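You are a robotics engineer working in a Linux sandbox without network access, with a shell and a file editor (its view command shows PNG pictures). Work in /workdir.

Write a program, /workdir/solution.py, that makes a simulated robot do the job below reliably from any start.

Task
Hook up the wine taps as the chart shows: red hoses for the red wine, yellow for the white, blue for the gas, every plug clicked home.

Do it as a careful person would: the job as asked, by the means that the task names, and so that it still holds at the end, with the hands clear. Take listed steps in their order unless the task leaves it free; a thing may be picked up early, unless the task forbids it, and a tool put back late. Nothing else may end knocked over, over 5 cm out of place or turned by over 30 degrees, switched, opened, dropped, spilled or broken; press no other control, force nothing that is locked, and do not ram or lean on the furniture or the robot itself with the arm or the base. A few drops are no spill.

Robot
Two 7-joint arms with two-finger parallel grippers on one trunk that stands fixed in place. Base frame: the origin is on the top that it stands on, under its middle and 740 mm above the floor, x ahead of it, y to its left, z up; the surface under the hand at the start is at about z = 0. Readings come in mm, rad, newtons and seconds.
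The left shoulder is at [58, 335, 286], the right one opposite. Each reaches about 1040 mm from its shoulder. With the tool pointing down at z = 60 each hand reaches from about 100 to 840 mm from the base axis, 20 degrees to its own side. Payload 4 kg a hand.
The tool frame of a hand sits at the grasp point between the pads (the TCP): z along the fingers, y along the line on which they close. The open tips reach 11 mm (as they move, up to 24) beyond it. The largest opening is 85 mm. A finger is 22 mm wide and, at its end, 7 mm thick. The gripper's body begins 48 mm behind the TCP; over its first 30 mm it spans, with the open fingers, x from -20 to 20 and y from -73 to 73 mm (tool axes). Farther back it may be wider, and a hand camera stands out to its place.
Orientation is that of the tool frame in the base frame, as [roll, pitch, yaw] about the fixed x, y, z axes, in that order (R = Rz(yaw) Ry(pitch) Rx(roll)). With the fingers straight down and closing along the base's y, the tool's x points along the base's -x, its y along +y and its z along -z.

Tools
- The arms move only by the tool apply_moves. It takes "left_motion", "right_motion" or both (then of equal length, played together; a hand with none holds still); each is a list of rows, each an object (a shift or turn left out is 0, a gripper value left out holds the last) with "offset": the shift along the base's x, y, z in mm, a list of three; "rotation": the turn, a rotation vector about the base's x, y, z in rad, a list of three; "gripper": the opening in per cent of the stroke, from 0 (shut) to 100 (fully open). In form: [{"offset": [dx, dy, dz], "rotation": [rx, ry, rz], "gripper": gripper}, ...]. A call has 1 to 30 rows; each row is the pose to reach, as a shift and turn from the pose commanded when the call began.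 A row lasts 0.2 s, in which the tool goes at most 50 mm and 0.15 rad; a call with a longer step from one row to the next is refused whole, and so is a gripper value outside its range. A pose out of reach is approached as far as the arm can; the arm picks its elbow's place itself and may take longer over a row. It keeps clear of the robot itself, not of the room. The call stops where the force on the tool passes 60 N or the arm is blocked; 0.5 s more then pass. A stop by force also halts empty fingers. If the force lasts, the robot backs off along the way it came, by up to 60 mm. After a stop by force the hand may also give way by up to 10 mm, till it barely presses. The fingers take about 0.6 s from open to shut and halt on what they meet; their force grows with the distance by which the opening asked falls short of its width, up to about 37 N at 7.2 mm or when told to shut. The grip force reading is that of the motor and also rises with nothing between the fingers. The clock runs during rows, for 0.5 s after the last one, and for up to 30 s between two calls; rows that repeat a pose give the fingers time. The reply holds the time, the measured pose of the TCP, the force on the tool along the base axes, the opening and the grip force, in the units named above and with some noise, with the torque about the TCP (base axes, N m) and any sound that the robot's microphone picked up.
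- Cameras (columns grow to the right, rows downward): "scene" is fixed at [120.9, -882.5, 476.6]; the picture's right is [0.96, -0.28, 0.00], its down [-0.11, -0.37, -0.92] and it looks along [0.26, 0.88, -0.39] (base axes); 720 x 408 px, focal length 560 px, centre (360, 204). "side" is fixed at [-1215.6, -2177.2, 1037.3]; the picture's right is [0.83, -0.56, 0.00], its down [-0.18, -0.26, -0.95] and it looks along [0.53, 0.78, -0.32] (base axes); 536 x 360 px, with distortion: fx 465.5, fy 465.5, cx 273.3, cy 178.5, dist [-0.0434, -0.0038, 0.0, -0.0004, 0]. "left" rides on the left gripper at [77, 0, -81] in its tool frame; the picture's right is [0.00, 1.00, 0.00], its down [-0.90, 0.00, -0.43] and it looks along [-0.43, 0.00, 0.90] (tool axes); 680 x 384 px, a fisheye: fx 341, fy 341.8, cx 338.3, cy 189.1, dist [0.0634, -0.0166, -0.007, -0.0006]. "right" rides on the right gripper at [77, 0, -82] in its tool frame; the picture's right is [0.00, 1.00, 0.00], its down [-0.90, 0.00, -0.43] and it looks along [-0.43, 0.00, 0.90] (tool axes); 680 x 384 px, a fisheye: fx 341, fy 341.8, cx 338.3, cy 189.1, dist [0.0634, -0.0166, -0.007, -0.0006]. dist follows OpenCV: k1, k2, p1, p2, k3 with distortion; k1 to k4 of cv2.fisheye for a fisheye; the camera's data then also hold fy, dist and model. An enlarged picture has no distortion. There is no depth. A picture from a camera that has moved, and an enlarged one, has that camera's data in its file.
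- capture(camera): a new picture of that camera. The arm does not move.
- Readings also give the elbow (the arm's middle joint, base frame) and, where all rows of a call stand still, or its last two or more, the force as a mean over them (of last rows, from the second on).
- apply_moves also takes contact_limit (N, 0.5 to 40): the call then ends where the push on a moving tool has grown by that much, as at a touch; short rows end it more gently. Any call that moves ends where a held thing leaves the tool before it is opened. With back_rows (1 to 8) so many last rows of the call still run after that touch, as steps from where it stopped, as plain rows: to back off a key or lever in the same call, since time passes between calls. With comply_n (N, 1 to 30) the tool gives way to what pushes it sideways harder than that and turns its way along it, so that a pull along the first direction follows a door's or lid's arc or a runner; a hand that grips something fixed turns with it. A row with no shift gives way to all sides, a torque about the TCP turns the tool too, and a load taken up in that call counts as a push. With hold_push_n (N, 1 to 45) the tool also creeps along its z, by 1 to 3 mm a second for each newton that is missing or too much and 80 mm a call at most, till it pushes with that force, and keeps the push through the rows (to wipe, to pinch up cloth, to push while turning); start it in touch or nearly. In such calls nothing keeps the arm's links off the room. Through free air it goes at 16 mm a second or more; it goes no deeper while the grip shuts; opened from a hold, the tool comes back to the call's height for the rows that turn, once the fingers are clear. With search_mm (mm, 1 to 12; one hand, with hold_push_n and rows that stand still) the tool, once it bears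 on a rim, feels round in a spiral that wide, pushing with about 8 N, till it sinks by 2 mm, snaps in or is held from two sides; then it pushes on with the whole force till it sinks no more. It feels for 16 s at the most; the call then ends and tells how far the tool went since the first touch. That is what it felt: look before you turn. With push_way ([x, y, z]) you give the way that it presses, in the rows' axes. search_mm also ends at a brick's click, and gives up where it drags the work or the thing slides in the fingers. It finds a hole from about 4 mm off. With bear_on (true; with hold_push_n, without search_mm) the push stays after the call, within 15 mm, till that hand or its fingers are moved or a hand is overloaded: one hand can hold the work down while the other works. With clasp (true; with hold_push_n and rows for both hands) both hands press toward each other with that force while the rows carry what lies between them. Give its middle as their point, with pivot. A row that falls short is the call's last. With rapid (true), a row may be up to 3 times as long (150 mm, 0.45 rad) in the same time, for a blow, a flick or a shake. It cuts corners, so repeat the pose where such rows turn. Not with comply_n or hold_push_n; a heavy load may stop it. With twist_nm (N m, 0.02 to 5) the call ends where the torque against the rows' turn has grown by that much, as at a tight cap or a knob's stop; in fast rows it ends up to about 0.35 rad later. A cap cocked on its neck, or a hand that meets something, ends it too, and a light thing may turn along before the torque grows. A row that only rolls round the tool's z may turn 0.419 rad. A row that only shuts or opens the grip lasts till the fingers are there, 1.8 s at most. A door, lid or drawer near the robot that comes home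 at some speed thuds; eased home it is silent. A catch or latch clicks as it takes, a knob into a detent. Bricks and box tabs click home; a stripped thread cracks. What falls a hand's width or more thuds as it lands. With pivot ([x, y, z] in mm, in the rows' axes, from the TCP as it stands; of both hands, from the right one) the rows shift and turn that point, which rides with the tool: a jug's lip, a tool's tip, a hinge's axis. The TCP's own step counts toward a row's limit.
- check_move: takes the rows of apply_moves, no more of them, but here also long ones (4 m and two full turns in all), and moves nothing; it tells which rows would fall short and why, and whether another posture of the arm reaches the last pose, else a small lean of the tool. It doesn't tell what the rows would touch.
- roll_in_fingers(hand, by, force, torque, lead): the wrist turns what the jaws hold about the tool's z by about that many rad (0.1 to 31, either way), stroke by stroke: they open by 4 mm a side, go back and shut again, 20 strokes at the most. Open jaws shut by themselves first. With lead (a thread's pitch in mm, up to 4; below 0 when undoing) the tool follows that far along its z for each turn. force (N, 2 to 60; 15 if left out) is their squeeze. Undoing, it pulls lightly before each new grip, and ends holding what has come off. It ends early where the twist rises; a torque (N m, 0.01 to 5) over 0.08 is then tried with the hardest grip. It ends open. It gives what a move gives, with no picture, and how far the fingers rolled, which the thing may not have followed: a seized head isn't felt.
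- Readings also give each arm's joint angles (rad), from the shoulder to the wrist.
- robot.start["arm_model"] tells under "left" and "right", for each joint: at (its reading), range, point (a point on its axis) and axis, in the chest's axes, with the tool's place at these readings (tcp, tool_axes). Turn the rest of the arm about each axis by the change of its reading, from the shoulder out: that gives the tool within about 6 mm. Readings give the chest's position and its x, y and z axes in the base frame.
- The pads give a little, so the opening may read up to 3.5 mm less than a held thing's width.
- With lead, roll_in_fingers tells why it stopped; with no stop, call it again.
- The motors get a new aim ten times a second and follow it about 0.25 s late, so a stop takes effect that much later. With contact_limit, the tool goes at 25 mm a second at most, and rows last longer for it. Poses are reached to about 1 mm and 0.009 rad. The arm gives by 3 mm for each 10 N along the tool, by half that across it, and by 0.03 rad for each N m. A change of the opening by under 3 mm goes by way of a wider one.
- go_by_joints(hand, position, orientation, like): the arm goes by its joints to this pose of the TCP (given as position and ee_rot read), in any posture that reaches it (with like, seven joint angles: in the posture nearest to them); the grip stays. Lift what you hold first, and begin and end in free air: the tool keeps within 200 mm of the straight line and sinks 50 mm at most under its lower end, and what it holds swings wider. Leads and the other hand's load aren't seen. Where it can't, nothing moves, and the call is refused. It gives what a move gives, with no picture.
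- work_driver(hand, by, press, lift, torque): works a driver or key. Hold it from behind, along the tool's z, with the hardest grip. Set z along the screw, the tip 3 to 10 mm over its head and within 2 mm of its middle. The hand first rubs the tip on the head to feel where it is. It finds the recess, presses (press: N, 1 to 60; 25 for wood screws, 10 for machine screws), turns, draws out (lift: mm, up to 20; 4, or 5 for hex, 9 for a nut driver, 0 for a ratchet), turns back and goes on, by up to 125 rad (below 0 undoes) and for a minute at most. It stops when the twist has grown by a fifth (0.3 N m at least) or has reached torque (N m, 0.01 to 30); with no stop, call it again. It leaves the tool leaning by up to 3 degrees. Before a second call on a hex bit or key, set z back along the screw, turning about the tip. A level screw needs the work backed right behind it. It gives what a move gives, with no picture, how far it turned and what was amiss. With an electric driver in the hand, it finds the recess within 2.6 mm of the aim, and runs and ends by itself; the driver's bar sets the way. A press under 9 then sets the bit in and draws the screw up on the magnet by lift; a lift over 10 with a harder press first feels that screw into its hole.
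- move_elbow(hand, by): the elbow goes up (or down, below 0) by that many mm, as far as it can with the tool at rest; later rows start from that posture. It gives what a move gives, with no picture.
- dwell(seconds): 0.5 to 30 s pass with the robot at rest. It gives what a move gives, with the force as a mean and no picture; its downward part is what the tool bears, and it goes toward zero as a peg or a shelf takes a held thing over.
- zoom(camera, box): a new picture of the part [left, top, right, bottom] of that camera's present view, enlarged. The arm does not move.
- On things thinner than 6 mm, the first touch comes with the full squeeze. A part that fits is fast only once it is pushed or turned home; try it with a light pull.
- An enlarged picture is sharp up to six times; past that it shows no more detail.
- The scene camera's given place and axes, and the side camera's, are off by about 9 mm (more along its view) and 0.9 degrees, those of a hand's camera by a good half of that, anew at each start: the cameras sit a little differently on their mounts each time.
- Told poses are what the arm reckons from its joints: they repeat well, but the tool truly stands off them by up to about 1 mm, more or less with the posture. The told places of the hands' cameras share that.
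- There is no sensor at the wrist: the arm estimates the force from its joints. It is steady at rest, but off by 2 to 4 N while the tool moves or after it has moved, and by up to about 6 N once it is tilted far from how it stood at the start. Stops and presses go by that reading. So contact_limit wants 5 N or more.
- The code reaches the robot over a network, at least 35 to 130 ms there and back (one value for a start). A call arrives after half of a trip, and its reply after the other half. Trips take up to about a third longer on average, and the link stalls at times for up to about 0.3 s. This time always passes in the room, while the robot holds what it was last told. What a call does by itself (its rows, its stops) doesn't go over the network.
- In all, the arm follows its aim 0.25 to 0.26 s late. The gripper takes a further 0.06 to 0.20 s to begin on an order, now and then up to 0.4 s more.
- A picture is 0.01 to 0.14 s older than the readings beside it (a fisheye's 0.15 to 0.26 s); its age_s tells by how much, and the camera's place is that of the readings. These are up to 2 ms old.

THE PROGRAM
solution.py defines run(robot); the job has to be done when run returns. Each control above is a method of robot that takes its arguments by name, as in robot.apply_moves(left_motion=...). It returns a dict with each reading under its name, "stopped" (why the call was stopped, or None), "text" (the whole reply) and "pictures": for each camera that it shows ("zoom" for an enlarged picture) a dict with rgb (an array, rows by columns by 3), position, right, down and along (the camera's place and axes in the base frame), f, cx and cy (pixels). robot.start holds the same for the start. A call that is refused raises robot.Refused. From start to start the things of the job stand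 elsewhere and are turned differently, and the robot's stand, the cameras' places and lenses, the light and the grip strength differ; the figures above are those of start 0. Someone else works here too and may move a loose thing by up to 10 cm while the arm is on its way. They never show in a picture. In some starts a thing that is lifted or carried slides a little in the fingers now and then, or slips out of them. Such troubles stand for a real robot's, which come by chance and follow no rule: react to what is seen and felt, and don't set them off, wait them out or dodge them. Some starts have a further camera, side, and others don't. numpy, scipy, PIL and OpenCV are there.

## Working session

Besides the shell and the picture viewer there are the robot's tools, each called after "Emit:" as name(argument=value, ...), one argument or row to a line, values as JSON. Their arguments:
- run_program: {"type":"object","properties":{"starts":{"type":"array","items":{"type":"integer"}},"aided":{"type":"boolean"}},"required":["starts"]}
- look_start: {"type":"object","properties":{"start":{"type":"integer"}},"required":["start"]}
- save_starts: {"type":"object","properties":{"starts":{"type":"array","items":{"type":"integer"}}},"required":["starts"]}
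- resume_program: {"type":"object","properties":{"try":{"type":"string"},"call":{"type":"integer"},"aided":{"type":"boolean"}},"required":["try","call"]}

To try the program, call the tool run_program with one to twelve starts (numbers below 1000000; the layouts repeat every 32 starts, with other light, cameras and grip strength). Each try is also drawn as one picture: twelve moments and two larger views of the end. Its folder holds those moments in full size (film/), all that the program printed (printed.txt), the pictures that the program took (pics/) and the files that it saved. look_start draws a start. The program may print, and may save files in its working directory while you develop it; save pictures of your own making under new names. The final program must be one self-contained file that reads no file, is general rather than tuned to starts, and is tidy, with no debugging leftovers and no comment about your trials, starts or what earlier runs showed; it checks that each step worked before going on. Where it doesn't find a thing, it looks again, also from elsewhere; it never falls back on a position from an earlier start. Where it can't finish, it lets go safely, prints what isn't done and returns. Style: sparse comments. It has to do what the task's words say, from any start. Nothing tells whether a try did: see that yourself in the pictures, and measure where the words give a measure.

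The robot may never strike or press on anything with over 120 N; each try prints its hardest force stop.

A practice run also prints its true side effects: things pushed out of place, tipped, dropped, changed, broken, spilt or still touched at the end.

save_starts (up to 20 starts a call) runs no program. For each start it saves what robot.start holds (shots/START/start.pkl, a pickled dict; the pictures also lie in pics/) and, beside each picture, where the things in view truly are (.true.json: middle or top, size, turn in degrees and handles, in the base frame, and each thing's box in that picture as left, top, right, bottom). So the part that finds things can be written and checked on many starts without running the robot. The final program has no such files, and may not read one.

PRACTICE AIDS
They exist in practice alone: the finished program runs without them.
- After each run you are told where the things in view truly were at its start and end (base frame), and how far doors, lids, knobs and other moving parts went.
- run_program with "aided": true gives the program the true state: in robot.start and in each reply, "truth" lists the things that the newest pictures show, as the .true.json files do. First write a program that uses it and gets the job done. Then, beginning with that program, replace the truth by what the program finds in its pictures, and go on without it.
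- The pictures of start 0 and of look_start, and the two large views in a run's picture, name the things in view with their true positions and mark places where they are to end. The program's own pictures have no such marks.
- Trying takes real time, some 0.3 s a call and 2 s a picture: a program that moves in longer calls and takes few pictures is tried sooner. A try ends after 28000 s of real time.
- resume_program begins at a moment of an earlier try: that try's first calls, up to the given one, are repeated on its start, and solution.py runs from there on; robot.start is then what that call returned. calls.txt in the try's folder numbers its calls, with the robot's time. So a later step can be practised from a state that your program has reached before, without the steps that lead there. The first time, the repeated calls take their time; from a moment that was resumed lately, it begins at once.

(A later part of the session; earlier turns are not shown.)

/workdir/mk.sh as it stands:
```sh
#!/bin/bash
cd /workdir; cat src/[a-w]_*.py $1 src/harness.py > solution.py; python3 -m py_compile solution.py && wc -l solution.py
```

```bash
cd /workdir && cat src/d_view.py src/e_sockets.py src/f_plugs.py; ./mk.sh
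```

```text
# ---------------------------------------------------------------- pictures

class View:
    """A picture with its camera; mount corrects the camera's told place and axes."""

    def __init__(self, picture, mount):
        self.rgb = np.asarray(picture['rgb'])
        self.f = np.array([picture['f'], picture.get('fy', picture['f'])], float)
        self.c = np.array([picture['cx'], picture['cy']], float) - 0.5
        self.k = np.array(picture['dist'], float) if picture.get('model') == 'fisheye' else None
        self.told_p = np.array(picture['position'], float)
        self.told_R = np.column_stack([picture['right'], picture['down'], picture['along']]).astype(float)
        self.remount(mount)

    def remount(self, mount):
        self.p = self.told_p + self.told_R @ mount[:3]
        self.R = self.told_R @ cv2.Rodrigues(np.radians(mount[3:]))[0]

    def bent(self, angle):
        return angle * (1 + angle**2 * np.polyval(self.k[::-1], angle**2))

    def project(self, points):
        q = (np.asarray(points, float) - self.p) @ self.R
        if self.k is None:
            return q[..., :2] / np.maximum(q[..., 2:], 1.0) * self.f + self.c
        r = np.maximum(np.hypot(q[..., 0], q[..., 1]), 1e-9)
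        angle = np.arctan2(r, q[..., 2])
        return q[..., :2] * (np.where(angle < 1.25, self.bent(angle), 9) / r)[..., None] * self.f + self.c

    def ray(self, pixels):
        xy = (np.asarray(pixels, float) - self.c) / self.f
        if self.k is not None:
            r = np.maximum(np.hypot(xy[..., 0], xy[..., 1]), 1e-9)
            angles = np.linspace(0, 1.25, 2000)
            xy = xy * (np.tan(np.interp(r, self.bent(angles), angles)) / r)[..., None]
        return np.concatenate([xy, np.ones_like(xy[..., :1])], -1) @ self.R.T

    def hit(self, pixels, point, normal=UP):
        d = self.ray(pixels)
        return self.p + d * (((point - self.p) @ normal) / (d @ normal))[..., None]

    def pick(self, pixels, image=None):
        pixels = np.asarray(pixels, np.float32)
        return cv2.remap(self.rgb if image is None else image, pixels[..., 0], pixels[..., 1], cv2.INTER_LINEAR)

    def sample(self, points):
        return self.pick(self.project(points))


def tint(rgb, colour):
    r, g, b = np.moveaxis(np.asarray(rgb, np.float32), -1, 0)
    if colour == 'red':
        return r - np.maximum(g, b) - np.abs(g - b)
    if colour == 'yellow':
        return np.minimum(r, 1.25 * g) - b - 2 * np.maximum(g - r, 0)
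    return b - r - np.maximum(g - b, 0)


def painted(rgb, colour, strict=1.0):
    share = {'red': 0.38, 'yellow': 0.52, 'blue': 0.30}[colour] * strict
    return tint(rgb, colour) > share * np.asarray(rgb).max(-1) + 5


def falling_edge(profiles):
    """Where each column of profiles drops most, to a fraction of a row, and how steeply."""
    drop = -np.gradient(ndimage.gaussian_filter1d(np.maximum(profiles, 0), 2.5, axis=0, mode='nearest'), axis=0)
    peak = np.clip(drop.argmax(0), 5, len(drop) - 6)
    near = np.arange(-5, 6)[:, None]
    weight = np.maximum(drop[peak + near, np.arange(drop.shape[1])], 1e-6) ** 2
    return peak + (weight * near).sum(0) / weight.sum(0), drop.max(0)


# ---------------------------------------------------------------- sockets and chart

def circle(radius, count, yaw=0.0):
    a = np.arange(count) * 2 * np.pi / count
    return np.multiply.outer(radius, np.outer(np.cos(a), heading(yaw + 90)) + np.outer(np.sin(a), UP))


def spot_rings(view, xs, ys):
    """Empty sockets: coloured rings round a dark hole, sought at the sockets' height."""
    x, y = np.meshgrid(xs, ys, indexing='ij')
    grid = np.dstack([x, y, np.full_like(x, SOCKET_Z)])
    hole = view.sample(grid)
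    inner = np.array([view.sample(grid + d) for d in circle(9.3, 10)])
    outer = np.array([view.sample(grid + d) for d in circle(18.0, 10)])
    dark = hole.max(-1) < 0.65 * inner.max(-1).mean(0)
    found = []
    for colour in COLOURS:
        ring = tint(inner, colour)
        step = np.minimum(np.sort(ring - tint(outer, colour), 0)[2], np.sort(ring, 0)[2] - tint(hole, colour))
        score = step / (np.abs(ring.mean(0)) + 15) * dark * (painted(inner, colour).sum(0) >= 8)
        score = ndimage.gaussian_filter(np.maximum(score, 0), 0.7)
        peaks = (score > 0.12) & (score == ndimage.maximum_filter(score, 15))
        found += [Socket(colour, centre) for centre in grid[peaks]]
    return found


def fit_ring(view, socket, free_yaw=False):
    """Fit the ring's outer edge; returns the socket so found and the share of the edge that fits."""
    radii = np.arange(8.0, 20.0, 0.1)
    centre, yaw = socket.centre, socket.yaw
    slack = 0.35 + 1.3 * np.linalg.norm(centre - view.p) / view.f[0]
    for _ in range(3):
        row, _ = falling_edge(tint(view.sample(centre + circle(radii, 90, yaw)), socket.colour))
        pixels = view.project(centre + (radii[0] + 0.1 * row)[:, None] * circle(1.0, 90, yaw))

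        def misfit(v):
            middle = np.array([v[0], v[1], SOCKET_Z])
            edge = view.hit(pixels, middle, heading(v[3]))
            return np.append(np.linalg.norm(edge - middle, axis=1) - v[2],
                             (v[3] - socket.yaw) * (0.01 if free_yaw else 3.0))

        fit = least_squares(misfit, [*centre[:2], RING_R, yaw], loss='cauchy', f_scale=0.4 * slack)
        centre, yaw = np.array([*fit.x[:2], SOCKET_Z]), fit.x[3]
    share = (np.abs(fit.fun[:-1]) < slack).mean() if abs(fit.x[2] - RING_R) < 1.8 else 0.0
    return Socket(socket.colour, centre, yaw), share


def sight_rings(view):
    spots = spot_rings(view, np.arange(280.0, 540.0, 2), view.p[1] + np.arange(-300, 300, 1.5))
    fits = [fit_ring(view, spot) for spot in spots]
    return [(view, ring.colour, view.project(ring.centre)) for ring, share in fits if share > 0.8]


def adjust(sightings):
    """Solve for the camera's mount and the sockets' places from many sightings of their rings."""
    sockets, index = [], []
    for view, colour, pixel in sightings:
        centre = view.hit(pixel, SOCKET_Z * UP)
        same = [k for k, s in enumerate(sockets) if s.colour == colour and np.linalg.norm(s.centre - centre) < 45]
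        if not same:
            sockets.append(Socket(colour, centre))
        index.append(same[0] if same else len(sockets) - 1)
    views = {view for view, _, _ in sightings}

    def misfit(v):
        for view in views:
            view.remount(v[:6])
        places = np.column_stack([v[6:].reshape(-1, 2), np.full(len(sockets), SOCKET_Z)])
        errors = [view.project(places[k]) - pixel for (view, _, pixel), k in zip(sightings, index)]
        return np.concatenate([*errors, v[:3] * 0.03, v[3:6] * 0.5])

    guess = np.concatenate([np.zeros(6), *(s.centre[:2] for s in sockets)])
    fit = least_squares(misfit, guess, loss='soft_l1', f_scale=0.6)
    error = np.median(np.abs(misfit(fit.x)[:-6]))
    for socket, place in zip(sockets, fit.x[6:].reshape(-1, 2)):
        socket.centre = np.array([*place, SOCKET_Z])
    return fit.x[:6], sorted(sockets, key=lambda s: -s.centre[1]), error


def read_chart(view, colours):
    """The pairs of places that the chart's lines join, counted from the left, or None."""
    paper = ndimage.median_filter(view.rgb[::4, ::4], (9, 9, 1)).astype(np.float32)
    bright = paper.min(-1) > 0.55 * np.percentile(paper.min(-1), 95)
    on_paper = cv2.resize(bright.astype(np.uint8), view.rgb.shape[1::-1]) > 0
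    ends = []
    for colour in COLOURS:
        ink = ndimage.binary_opening(painted(view.rgb, colour) & on_paper)
        labels, count = ndimage.label(ndimage.distance_transform_edt(~ink) < 14)
        for label in range(1, count + 1):
            rows, columns = np.nonzero(ink & (labels == label))
            if np.ptp(columns) > 45 and np.ptp(rows) > 20 and len(rows) < 0.45 * np.ptp(columns) * np.ptp(rows):
                middle = (columns.min() + columns.max()) / 2
                for leg in (columns < middle, columns >= middle):
                    ends.append((-columns[leg][rows[leg].argmax()], colour, label))
    lines = [end[1:] for end in sorted(ends)]
    if [colour for colour, _ in lines] != colours:
        return None
    return [(i, j) for i, j in itertools.combinations(range(len(lines)), 2) if lines[i] == lines[j]]


# ---------------------------------------------------------------- plugs and hoses

def patch(alongs, acrosses):
    return np.array(list(itertools.product(alongs, acrosses)), float)


class Top:
    """A picture laid flat on the table, a cell to the mm."""

    def __init__(self, view, middle, half):
        self.view = view
        self.corner = np.asarray(middle[:2]) - half
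        cells = np.moveaxis(np.mgrid[:2 * half[0], :2 * half[1]], 0, -1) + self.corner
        pixels = view.project(np.dstack([cells, np.full(cells.shape[:2], BODY_R)]))
        self.unseen = ((pixels < 1) | (pixels > np.array(view.rgb.shape[1::-1]) - 2)).any(-1)
        self.unseen[[0, -1]] = self.unseen[:, [0, -1]] = True
        rgb = view.pick(pixels, cv2.GaussianBlur(view.rgb, (0, 0), 0.6))
        self.paint = {colour: painted(rgb, colour) & ~self.unseen for colour in COLOURS}
        self.any_paint = np.any(list(self.paint.values()), 0)

    def read(self, image, points):
        cell = np.clip(np.rint(points[..., :2] - self.corner).astype(int), 0, np.array(image.shape) - 1)
        return image[cell[..., 0], cell[..., 1]]

    def flat(self, points):
        eye, points = self.view.p, np.asarray(points)
        return eye[:2] + (points[..., :2] - eye[:2]) * (eye[2] - BODY_R) / (eye[2] - points[..., 2:])

    def plugs(self, colour):
        """Thick bodies of a colour with a bare nose ahead and a bare ferrule and hose behind."""
        own = self.paint[colour]
        covered = np.where(own, 1.0, 0.6 * ndimage.binary_closing(self.any_paint, iterations=2))
        hose = np.maximum(ndimage.binary_dilation(own), 0.5 * (self.any_paint | self.unseen))
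        share = ndimage.uniform_filter(own.astype(np.float32), 15)
        places = np.argwhere((share > 0.5) & (ndimage.uniform_filter(own.astype(np.float32), 45) < 0.7))
        places = places[places.sum(1) % 2 == 0] + self.corner
        parts = [(1.6, covered, patch(np.linspace(-11, 11, 7), np.linspace(-6.5, 6.5, 4))),
                 (-0.5, own, patch(np.linspace(-11, 11, 4), (-12, 12))),
                 (-0.5, own, patch((17, 21), (-6, -2, 2, 6))),
                 (-0.5, own, patch((-17, -20), (-6, -2, 2, 6))),
                 (0.5, hose, patch(np.linspace(-27, -45, 7), (0,)))]
        yaws = np.arange(-180, 180, 4.0)
        scores = np.zeros((len(places), len(yaws)))
        for k, yaw in enumerate(yaws):
            for weight, image, spots in parts:
                scores[:, k] += weight * self.read(image, places[:, None] + spots @ turn(2, yaw)[:2, :2].T).mean(1)
        found = []
        while scores.size and scores.max() > 1.55:
            i, k = np.unravel_index(scores.argmax(), scores.shape)
            distance = np.linalg.norm(places - places[i], axis=1)
            alike = (scores > scores[i, k] - 0.08) & (distance < 6)[:, None] & (abs(wrapped(yaws - yaws[k])) < 25)
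            rows, columns = np.nonzero(alike)
            yaw = wrapped(yaws[k] + wrapped(yaws[columns] - yaws[k]).mean())
            found.append((scores[i, k], Plug(colour, np.append(places[rows].mean(0), BODY_R), yaw)))
            scores[distance < 14] = 0
        return found

    def trace(self, plug, others):
        """Follow the hose back from a plug: the cost and the line of the best way to each other plug."""
        own = self.paint[plug.colour]
        off_middle = np.clip(1 - ndimage.distance_transform_edt(own) / 2.5, 0, 1)
        hidden = self.unseen | ndimage.binary_dilation(self.any_paint & ~own, iterations=2)
        miss = np.where(own, 0.4 * off_middle, np.where(hidden, 0.4, 1.5))
        bends = np.array([-20, -11, -4, 0, 4, 11, 20])
        tails = [self.flat(other.at(-TAIL)) for other in others]
        yaws = plug.yaw + 180 + np.tile([-10.0, 0, 10], 3)
        lines = self.flat(plug.at(np.full(9, -TAIL), np.repeat([-2.0, 0, 2], 3)))[:, None]
        costs, best = np.zeros(9), {}
        for step in range(1, 115):
            parent = np.repeat(np.arange(len(costs)), len(bends))
            bend = np.tile(bends, len(costs))
            yaws = yaws[parent] + bend
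            tips = lines[parent, -1] + 5 * np.column_stack([np.cos(np.radians(yaws)), np.sin(np.radians(yaws))])
            costs = costs[parent] + self.read(miss, tips) + (bend / 22) ** 2
            order = np.argsort(costs)
            key = np.rint(np.column_stack([tips / 2, yaws / 7])[order]) @ [1e6, 1e3, 1]
            keep = order[np.sort(np.unique(key, return_index=True)[1])[:500]]
            yaws, costs = yaws[keep], costs[keep]
            lines = np.concatenate([lines[parent[keep]], tips[keep, None]], 1)
            for other, tail in zip(others, tails):
                there = (np.linalg.norm(lines[:, -1] - tail, axis=1) < 6) & (abs(wrapped(yaws - other.yaw)) < 30)
                if there.any():
                    k = there.argmax()
                    cost = costs[k] + max(0, abs(5 * step - HOSE_LENGTH[plug.colour]) - 45) / 8
                    if other not in best or cost < best[other][0]:
                        best[other] = cost, lines[k]
        return best


def carve(tops, face):
    """For each colour, the points over the table that all pictures show in that colour."""
    points = np.mgrid[90:face:2, -640:640:2, 4:45:8].reshape(3, -1).T
    flats = [top.flat(points) for top in tops]
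    unseen = np.array([top.read(top.unseen, flat) for top, flat in zip(tops, flats)])
    known = (~unseen).sum(0) >= np.where(points[:, 2] > BODY_R, 2, 1)
    clutter = {}
    for colour in COLOURS:
        hits = [top.read(ndimage.binary_dilation(top.paint[colour]), flat) for top, flat in zip(tops, flats)]
        clutter[colour] = points[known & (unseen | hits).all(0)]
    return clutter


def pair_up(tops, ends, all_seen):
    """Tell which of the plugs of one colour share a hose."""
    ways = {}
    for plug in ends:
        for top in tops:
            if abs(plug.centre[1] - top.view.p[1]) < 280:
                for other, way in top.trace(plug, [end for end in ends if end is not plug]).items():
                    if way[0] < ways.get((plug, other), (HOPELESS,))[0]:
                        ways[plug, other], ways[other, plug] = way, (way[0], way[1][::-1])

    def pairs(order):
        return list(zip(order[::2], order[1::2]))

    best = min(itertools.permutations(ends), key=lambda o: sum(ways.get(p, (HOPELESS,))[0] for p in pairs(o)))
    untraced = [pair for pair in pairs(best) if pair not in ways]
    for a, b in pairs(best):
        if (a, b) in ways:
            a.mate, b.mate, a.hose, b.hose = b, a, ways[a, b][1], ways[b, a][1]
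        elif len(untraced) == 1 and all_seen:
            a.mate, b.mate = b, a
    return ways


def is_left_end(plug):
    """Whether the plug lies left of its mate once both point ahead and the hose is a plain U."""
    if plug.hose is None:
        return plug.centre[1] > plug.mate.centre[1]
    dx, dy = np.diff(plug.hose, axis=0).T
    course = np.degrees(np.unwrap(np.arctan2(dy, dx)))
    return course[-1] - course[0] + plug.yaw - plug.mate.yaw > 0


def rims(plug):
    a = np.arange(48) * np.pi / 24
    side = heading(plug.yaw + 90)
    rim = np.outer(np.cos(a), side) + np.outer(np.sin(a), np.cross(plug.axis, side))
    return np.concatenate([plug.at(end * (BODY_HALF - short)) + (BODY_R - CHAMFER + short) * rim
                           for end in (-1, 1) for short in (0, CHAMFER)])


def outline_edges(view, plug, reach):
    """Where the plug's colour ends, sought across the outline that its body should have."""
    hull = cv2.convexHull(view.project(rims(plug)).astype(np.float32))[:, 0]
    hull = np.vstack([hull, hull[:1]])
    arc = np.append(0, np.cumsum(np.linalg.norm(np.diff(hull, axis=0), axis=1)))
    points = np.column_stack([np.interp(np.linspace(0, arc[-1], 90, False), arc, c) for c in hull.T])
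    normals = (np.roll(points, -1, 0) - np.roll(points, 1, 0))[:, ::-1] * [1, -1]
    normals /= np.linalg.norm(normals, axis=1)[:, None]
    normals *= np.sign(((points - points.mean(0)) * normals).sum())
    scale = view.f[0] / np.linalg.norm(plug.centre - view.p)
    steps = np.arange(-reach, reach, 0.1) * scale
    rgb = view.pick(points + steps[:, None, None] * normals)
    row, steep = falling_edge(tint(rgb, plug.colour) / (rgb.max(-1) + 25.0))
    edges = points + np.interp(row, np.arange(len(steps)), steps)[:, None] * normals
    ferrule = view.project(plug.at(np.linspace(-TAIL, -BODY_HALF, 6)))
    bare = np.linalg.norm(points[:, None] - ferrule, axis=2).min(1) > 6 * scale
    return edges[bare & (steep > 0.3 * np.percentile(steep, 75))], scale


def fit_outline(views, plug, free, stages):
    """Fit the first so many of x, y, yaw, z and pitch; returns the plug and the share of its outline that fits."""
    ways = np.column_stack([f(np.arange(120) * np.pi / 60) for f in (np.cos, np.sin)])

    def placed(v):
        dx, dy, yaw, dz, pitch = np.append(v, np.zeros(5 - free))
        return replace(plug, centre=plug.centre + [dx, dy, dz], yaw=plug.yaw + yaw, pitch=plug.pitch + pitch)

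    def misfit(v):
        gaps = [(edges @ ways.T - (view.project(rims(placed(v))) @ ways.T).max(0)).max(1) / scale
                for view, (edges, scale) in zip(views, sights)]
        return np.concatenate([*gaps, 0.03 * v])

    v = np.zeros(free)
    for reach, slack in stages:
        sights = [outline_edges(view, placed(v), reach) for view in views]
        fit = least_squares(misfit, v + 0.01, loss='cauchy', f_scale=slack, max_nfev=25)
        v = fit.x
    return placed(v), (np.abs(fit.fun[:-free]) < 0.5).sum() / (80 * len(views))


def fit_level(views, plug):
    return fit_outline(views, plug, 3, ((7.0, 1.5), (3.5, 0.5), (2.0, 0.25)))


def fit_plug(views, plug):
    """The plug's pose from two close pictures; it may lie on the table or rest on something."""
    best = None, 0.0
    for z in (BODY_R, 17.0, 26.0, 35.0):
        guess = replace(plug, centre=views[0].hit(views[0].project(plug.centre), z * UP))
        found, share = fit_outline(views, fit_level(views, guess)[0], 5, ((3.5, 0.5), (2.0, 0.25)))
        if found.centre[2] < BODY_R + 2 and abs(found.pitch) < 4:
            found, share = fit_level(views, replace(found, centre=np.append(found.centre[:2], BODY_R), pitch=0.0))
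        if share > best[1] and found.centre[2] > BODY_R - 3:
            best = found, share
        if best[1] > 0.65:
            break
    return best

1284 solution.py
```

Emit:
run_program(
  starts=[4,5,8,9,10,12,14,15],
  aided=true,
)

```text
start 4: the program ran to its end; ended at 1709 s after 1152 calls; force stops 0; side effects: none; picture: runs/011_start4/film.png
truly, at the start (base frame, mm): red hose middle [142.0, 219.0, 4.0]; red plug middle [261.0, 249.0, 9.0], turned -100.0 degrees; red plug middle [244.0, 151.0, 9.0], turned -100.0 degrees; yellow hose middle [224.0, 29.0, 6.0]; yellow plug middle [296.0, 117.0, 9.0], turned -66.0 degrees; yellow plug middle [347.0, 50.0, 9.0], turned -59.0 degrees; red hose middle [234.0, 19.0, 4.0]; red plug middle [355.0, 72.0, 9.0], turned -87.0 degrees; red plug middle [335.0, -48.0, 9.0], turned -96.0 degrees; yellow hose middle [233.0, -154.0, 4.0]; yellow plug middle [339.0, -94.0, 9.0], turned -85.0 degrees; yellow plug middle [348.0, -193.0, 9.0], turned -85.0 degrees; blue hose middle [202.0, -377.0, 4.0]; blue plug middle [294.0, -266.0, 9.0], turned -76.0 degrees; blue plug middle [336.0, -431.0, 9.0], turned -76.0 degrees; white wine box middle [490.0, 213.0, 110.0], turned -92.0 degrees
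truly, at the end (base frame, mm): red hose middle [305.0, 220.0, 29.0]; red plug middle [404.0, 335.0, 45.0], turned -89.0 degrees; red plug middle [404.0, 105.0, 45.0], turned -91.0 degrees; yellow hose middle [297.0, 136.0, 28.0]; yellow plug middle [404.0, 213.0, 45.0], turned -91.0 degrees; yellow plug middle [404.0, 55.0, 45.0], turned -90.0 degrees; red hose middle [302.0, -103.0, 31.0]; red plug middle [404.0, 5.0, 45.0], turned -89.0 degrees; red plug middle [404.0, -207.0, 45.0], turned -92.0 degrees; yellow hose middle [325.0, -263.0, 23.0]; yellow plug middle [431.0, -328.0, 8.0], turned -129.0 degrees; yellow plug middle [404.0, -272.0, 45.0], turned -90.0 degrees; blue hose middle [306.0, -242.0, 35.0]; blue plug middle [404.0, -95.0, 45.0], turned -89.0 degrees; blue plug middle [404.0, -389.0, 45.0], turned -92.0 degrees
Not done [5]
END real 1852 cpu 185 calls 1152 clock 1708.8

start 5: the program ran to its end; ended at 1524 s after 1007 calls; force stops 0; side effects: none; picture: runs/011_start5/film.png
truly, at the start (base frame, mm): red hose middle [228.0, 372.0, 4.0]; red plug middle [350.0, 364.0, 9.0], turned -118.0 degrees; red plug middle [303.0, 275.0, 9.0], turned -118.0 degrees; yellow hose middle [197.0, 113.0, 4.0]; yellow plug middle [264.0, 215.0, 9.0], turned -57.0 degrees; yellow plug middle [318.0, 131.0, 9.0], turned -57.0 degrees; red hose middle [203.0, -29.0, 8.0]; red plug middle [308.0, 15.0, 8.0], turned -88.0 degrees; red plug middle [308.0, -10.0, 9.0], turned -58.0 degrees; yellow hose middle [249.0, -132.0, 4.0]; yellow plug middle [353.0, -77.0, 9.0], turned -88.0 degrees; yellow plug middle [368.0, -174.0, 9.0], turned -87.0 degrees; blue hose middle [147.0, -127.0, 7.0]; blue plug middle [277.0, -95.0, 9.0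], turned -113.0 degrees; blue plug middle [242.0, -226.0, 9.0], turned -100.0 degrees; white wine box middle [487.0, 217.0, 110.0], turned -90.0 degrees
truly, at the end (base frame, mm): red hose middle [305.0, 220.0, 31.0]; red plug middle [405.0, 335.0, 45.0], turned -89.0 degrees; red plug middle [404.0, 105.0, 45.0], turned -92.0 degrees; yellow hose middle [297.0, 136.0, 25.0]; yellow plug middle [405.0, 215.0, 45.0], turned -90.0 degrees; yellow plug middle [404.0, 55.0, 45.0], turned -90.0 degrees; red hose middle [335.0, -129.0, 35.0]; red plug middle [402.0, 4.0, 45.0], turned -86.0 degrees; red plug middle [404.0, -207.0, 45.0], turned -92.0 degrees; yellow hose middle [305.0, -158.0, 25.0]; yellow plug middle [404.0, -46.0, 45.0], turned -88.0 degrees; yellow plug middle [404.0, -272.0, 45.0], turned -91.0 degrees; blue hose middle [306.0, -243.0, 30.0]; blue plug middle [404.0, -96.0, 45.0], turned -88.0 degrees; blue plug middle [404.0, -390.0, 45.0], turned -92.0 degrees
Done []
END real 1638 cpu 173 calls 1007 clock 1523.8

start 8: the program ran to its end; ended at 1158 s after 692 calls; force stops 0; side effects: none; picture: runs/011_start8/film.png
truly, at the start (base frame, mm): red hose middle [230.0, 404.0, 4.0]; red plug middle [338.0, 460.0, 9.0], turned -87.0 degrees; red plug middle [344.0, 360.0, 9.0], turned -87.0 degrees; yellow hose middle [246.0, 167.0, 4.0]; yellow plug middle [356.0, 217.0, 9.0], turned -89.0 degrees; yellow plug middle [359.0, 125.0, 9.0], turned -87.0 degrees; red hose middle [250.0, 220.0, 5.0]; red plug middle [361.0, 258.0, 8.0], turned -94.0 degrees; red plug middle [360.0, 197.0, 9.0], turned -77.0 degrees; yellow hose middle [195.0, -60.0, 4.0]; yellow plug middle [289.0, 18.0, 9.0], turned -74.0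 degrees; yellow plug middle [316.0, -78.0, 9.0], turned -74.0 degrees; blue hose middle [231.0, -308.0, 4.0]; blue plug middle [301.0, -181.0, 9.0], turned -65.0 degrees; blue plug middle [374.0, -335.0, 9.0], turned -65.0 degrees; white wine box middle [498.0, 320.0, 110.0], turned -90.0 degrees
truly, at the end (base frame, mm): red hose middle [182.0, 506.0, 4.0]; red plug middle [304.0, 549.0, 9.0], turned -99.0 degrees; red plug middle [270.0, 400.0, 9.0], turned -120.0 degrees; yellow hose middle [297.0, 235.0, 25.0]; yellow plug middle [404.0, 317.0, 45.0], turned -89.0 degrees; yellow plug middle [404.0, 155.0, 45.0], turned -91.0 degrees; red hose middle [307.0, 68.0, 15.0]; red plug middle [404.0, 105.0, 45.0], turned -90.0 degrees; red plug middle [398.0, 119.0, 8.0], turned -38.0 degrees; yellow hose middle [305.0, -58.0, 27.0]; yellow plug middle [404.0, 55.0, 45.0], turned -89.0 degrees; yellow plug middle [404.0, -172.0, 45.0], turned -91.0 degrees; blue hose middle [306.0, -142.0, 32.0]; blue plug middle [404.0, 5.0, 45.0], turned -89.0 degrees; blue plug middle [404.0, -290.0, 45.0], turned -91.0 degrees
Not done [0, 2, 7]
END real 1186 cpu 147 calls 692 clock 1157.5

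start 9: the program ran to its end; ended at 1500 s after 857 calls; force stops 0; side effects: none; picture: runs/011_start9/film.png
truly, at the start (base frame, mm): red hose middle [215.0, 369.0, 4.0]; red plug middle [329.0, 412.0, 9.0], turned -93.0 degrees; red plug middle [323.0, 312.0, 9.0], turned -93.0 degrees; yellow hose middle [178.0, 190.0, 4.0]; yellow plug middle [294.0, 231.0, 9.0], turned -95.0 degrees; yellow plug middle [286.0, 131.0, 9.0], turned -95.0 degrees; red hose middle [188.0, 47.0, 4.0]; red plug middle [309.0, 62.0, 9.0], turned -107.0 degrees; red plug middle [280.0, -33.0, 9.0], turned -107.0 degrees; yellow hose middle [187.0, -186.0, 6.0]; yellow plug middle [245.0, -70.0, 9.0], turned -49.0 degrees; yellow plug middle [317.0, -186.0, 9.0], turned -67.0 degrees; blue hose middle [117.0, -196.0, 4.0]; blue plug middle [244.0, -138.0, 9.0], turned -103.0 degrees; blue plug middle [221.0, -293.0, 9.0], turned -96.0 degrees; white wine box middle [448.0, 220.0, 110.0], turned -90.0 degrees
truly, at the end (base frame, mm): red hose middle [174.0, 369.0, 4.0]; red plug middle [294.0, 405.0, 9.0], turned -93.0 degrees; red plug middle [277.0, 320.0, 9.0], turned -88.0 degrees; yellow hose middle [247.0, 139.0, 27.0]; yellow plug middle [355.0, 220.0, 45.0], turned -90.0 degrees; yellow plug middle [354.0, 55.0, 45.0], turned -90.0 degrees; red hose middle [252.0, -103.0, 28.0]; red plug middle [354.0, 4.0, 45.0], turned -89.0 degrees; red plug middle [354.0, -208.0, 45.0], turned -91.0 degrees; yellow hose middle [253.0, -158.0, 32.0]; yellow plug middle [354.0, -45.0, 45.0], turned -89.0 degrees; yellow plug middle [353.0, -272.0, 45.0], turned -91.0 degrees; blue hose middle [257.0, -242.0, 27.0]; blue plug middle [354.0, -96.0,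 45.0], turned -89.0 degrees; blue plug middle [354.0, -389.0, 45.0], turned -92.0 degrees
Not done [0, 2]
END real 1604 cpu 317 calls 857 clock 1499.8

start 10: the program ran to its end; ended at 916 s after 638 calls; force stops 0; side effects: none; picture: runs/011_start10/film.png
truly, at the start (base frame, mm): red hose middle [212.0, 281.0, 4.0]; red plug middle [322.0, 334.0, 9.0], turned -88.0 degrees; red plug middle [325.0, 234.0, 9.0], turned -88.0 degrees; yellow hose middle [156.0, 128.0, 4.0]; yellow plug middle [267.0, 178.0, 9.0], turned -90.0 degrees; yellow plug middle [268.0, 79.0, 9.0], turned -90.0 degrees; red hose middle [248.0, 73.0, 5.0]; red plug middle [351.0, 139.0, 9.0], turned -81.0 degrees; red plug middle [367.0, 41.0, 8.0], turned -82.0 degrees; yellow hose middle [226.0, 11.0, 6.0]; yellow plug middle [335.0, 77.0, 9.0], turned -88.0 degrees; yellow plug middle [337.0, -23.0, 9.0], turned -89.0 degrees; blue hose middle [216.0, -257.0, 4.0]; blue plug middle [344.0, -190.0, 9.0], turned -98.0 degrees; blue plug middle [319.0, -358.0, 9.0], turned -98.0 degrees; red wine box middle [498.0, 385.0, 110.0], turned -90.0 degrees
truly, at the end (base frame, mm): red hose middle [305.0, 270.0, 31.0]; red plug middle [404.0, 385.0, 45.0], turned -89.0 degrees; red plug middle [404.0, 155.0, 45.0], turned -91.0 degrees; yellow hose middle [297.0, 187.0, 26.0]; yellow plug middle [404.0, 270.0, 45.0], turned -90.0 degrees; yellow plug middle [404.0, 105.0, 45.0], turned -90.0 degrees; red hose middle [301.0, -53.0, 32.0]; red plug middle [404.0, 55.0, 45.0], turned -89.0 degrees; red plug middle [403.0, -158.0, 45.0], turned -91.0 degrees; yellow hose middle [304.0, -115.0, 28.0]; yellow plug middle [404.0, 5.0, 45.0], turned -89.0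 degrees; yellow plug middle [404.0, -222.0, 45.0], turned -92.0 degrees; blue hose middle [306.0, -191.0, 35.0]; blue plug middle [404.0, -45.0, 45.0], turned -89.0 degrees; blue plug middle [404.0, -340.0, 45.0], turned -91.0 degrees
Done []
END real 999 cpu 87 calls 638 clock 916.0

start 12: the program ran to its end; ended at 1474 s after 770 calls; force stops 10, the hardest at 68 N; side effects: none; picture: runs/011_start12/film.png
truly, at the start (base frame, mm): red hose middle [213.0, 210.0, 4.0]; red plug middle [327.0, 257.0, 9.0], turned -92.0 degrees; red plug middle [323.0, 157.0, 9.0], turned -92.0 degrees; yellow hose middle [209.0, 52.0, 4.0]; yellow plug middle [315.0, 114.0, 9.0], turned -84.0 degrees; yellow plug middle [326.0, 15.0, 9.0], turned -84.0 degrees; red hose middle [256.0, -89.0, 4.0]; red plug middle [372.0, -46.0, 9.0], turned -94.0 degrees; red plug middle [363.0, -147.0, 9.0], turned -92.0 degrees; yellow hose middle [179.0, -98.0, 6.0]; yellow plug middle [295.0, -116.0, 9.0], turned -123.0 degrees; yellow plug middle [260.0, -187.0, 9.0], turned -115.0 degrees; blue hose middle [231.0, -433.0, 4.0]; blue plug middle [333.0, -331.0, 9.0], turned -81.0 degrees; blue plug middle [360.0, -499.0, 9.0], turned -81.0 degrees; white wine box middle [493.0, 102.0, 110.0], turned -90.0 degrees
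truly, at the end (base frame, mm): red hose middle [304.0, 120.0, 32.0]; red plug middle [404.0, 234.0, 45.0], turned -89.0 degrees; red plug middle [404.0, 5.0, 45.0], turned -91.0 degrees; yellow hose middle [293.0, 27.0, 26.0]; yellow plug middle [400.0, 100.0, 45.0], turned -89.0 degrees; yellow plug middle [404.0, -45.0, 45.0], turned -90.0 degrees; red hose middle [302.0, -201.0, 28.0]; red plug middle [404.0, -95.0, 45.0], turned -90.0 degrees; red plug middle [404.0, -308.0, 45.0], turned -91.0 degrees; yellow hose middle [303.0, -258.0, 31.0]; yellow plug middle [403.0, -145.0, 45.0], turned -89.0 degrees; yellow plug middle [404.0, -371.0, 45.0], turned -92.0 degrees; blue hose middle [97.0, -513.0, 4.0]; blue plug middle [221.0, -431.0, 9.0], turned -86.0 degrees; blue plug middle [209.0, -584.0, 9.0], turned -83.0 degrees; hose chart middle [715.0, -86.0, 118.0], turned -89.0 degrees
Traceback (most recent call last):
  File "solution.py", line 1276, in run
    _run(Spy())
    ~~~~^^^^^^^
  File "solution.py", line 1230, in run
    job.work()
    ~~~~~~~~^^
  File "solution.py", line 1215, in work
    self.park()
    ~~~~~~~~~^^
  File "solution.py", line 922, in park
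    self.arms.swing_to(self.active, park_pose(self.active))
    ~~~~~~~~~~~~~~~~~~^^^^^^^^^^^^^^^^^^^^^^^^^^^^^^^^^^^^^
  File "solution.py", line 241, in swing_to
    raise Setback(reply['stopped'] or 'the arm fell short')
<run_path>.Setback: stopped (right hand): the force on the tool passed its limit at 67 N (the readings are from after the stop); the commanded pose is now the measured one
END real 1406 cpu 190 calls 770 clock 1474.4

start 14: the program ran to its end; ended at 1368 s after 895 calls; force stops 0; side effects: none; picture: runs/011_start14/film.png
truly, at the start (base frame, mm): red hose middle [232.0, 244.0, 4.0]; red plug middle [353.0, 263.0, 9.0], turned -105.0 degrees; red plug middle [327.0, 167.0, 9.0], turned -105.0 degrees; yellow hose middle [219.0, 175.0, 5.0]; yellow plug middle [332.0, 208.0, 8.0], turned -98.0 degrees; yellow plug middle [329.0, 124.0, 9.0], turned -93.0 degrees; red hose middle [243.0, 37.0, 4.0]; red plug middle [361.0, 68.0, 9.0], turned -99.0 degrees; red plug middle [345.0, -31.0, 9.0], turned -99.0 degrees; yellow hose middle [209.0, -156.0, 4.0]; yellow plug middle [306.0, -82.0, 9.0], turned -77.0 degrees; yellow plug middle [331.0, -181.0, 9.0], turned -79.0 degrees; blue hose middle [208.0, -191.0, 6.0]; blue plug middle [353.0, -164.0, 9.0], turned -113.0 degrees; blue plug middle [281.0, -303.0, 9.0], turned -107.0 degrees; white wine box middle [496.0, 215.0, 110.0], turned -88.0 degrees
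truly, at the end (base frame, mm): red hose middle [305.0, 221.0, 31.0]; red plug middle [404.0, 335.0, 45.0], turned -89.0 degrees; red plug middle [404.0, 105.0, 45.0], turned -91.0 degrees; yellow hose middle [296.0, 134.0, 25.0]; yellow plug middle [404.0, 212.0, 45.0], turned -88.0 degrees; yellow plug middle [404.0, 55.0, 45.0], turned -90.0 degrees; red hose middle [304.0, -114.0, 29.0]; red plug middle [404.0, 4.0, 45.0], turned -88.0 degrees; red plug middle [404.0, -208.0, 45.0], turned -90.0 degrees; yellow hose middle [307.0, -145.0, 27.0]; yellow plug middle [404.0, -45.0, 45.0], turned -90.0 degrees; yellow plug middle [404.0, -271.0, 45.0], turned -92.0 degrees; blue hose middle [306.0, -246.0, 32.0]; blue plug middle [404.0, -95.0, 45.0], turned -90.0 degrees; blue plug middle [404.0, -390.0, 45.0], turned -91.0 degrees
Done []
END real 1423 cpu 123 calls 895 clock 1368.1

start 15: the program ran to its end; ended at 1029 s after 646 calls; force stops 0; side effects: none; picture: runs/011_start15/film.png
truly, at the start (base frame, mm): red hose middle [170.0, 129.0, 6.0]; red plug middle [253.0, 218.0, 9.0], turned -66.0 degrees; red plug middle [289.0, 134.0, 9.0], turned -64.0 degrees; yellow hose middle [257.0, 133.0, 4.0]; yellow plug middle [371.0, 177.0, 9.0], turned -93.0 degrees; yellow plug middle [366.0, 77.0, 9.0], turned -92.0 degrees; red hose middle [220.0, -61.0, 4.0]; red plug middle [317.0, 8.0, 8.0], turned -80.0 degrees; red plug middle [342.0, -89.0, 9.0], turned -81.0 degrees; yellow hose middle [260.0, -28.0, 13.0]; yellow plug middle [393.0, -75.0, 10.0], turned -134.0 degrees; yellow plug middle [229.0, -169.0, 9.0], turned -170.0 degrees; blue hose middle [200.0, -327.0, 4.0]; blue plug middle [342.0, -301.0, 9.0], turned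 -116.0 degrees; blue plug middle [269.0, -454.0, 9.0], turned -115.0 degrees; white wine box middle [497.0, 170.0, 110.0], turned -90.0 degrees
truly, at the end (base frame, mm): red hose middle [304.0, 170.0, 30.0]; red plug middle [404.0, 284.0, 45.0], turned -88.0 degrees; red plug middle [404.0, 56.0, 45.0], turned -92.0 degrees; yellow hose middle [298.0, 88.0, 27.0]; yellow plug middle [405.0, 170.0, 45.0], turned -90.0 degrees; yellow plug middle [404.0, 5.0, 45.0], turned -90.0 degrees; red hose middle [302.0, -152.0, 30.0]; red plug middle [404.0, -45.0, 45.0], turned -89.0 degrees; red plug middle [404.0, -258.0, 45.0], turned -91.0 degrees; yellow hose middle [304.0, -210.0, 29.0]; yellow plug middle [404.0, -95.0, 45.0], turned -89.0 degrees; yellow plug middle [403.0, -322.0, 45.0], turned -91.0 degrees; blue hose middle [307.0, -292.0, 28.0]; blue plug middle [404.0, -146.0, 45.0], turned -88.0 degrees; blue plug middle [404.0, -439.0, 45.0], turned -92.0 degrees
Done []
END real 1168 cpu 87 calls 646 clock 1028.7
```

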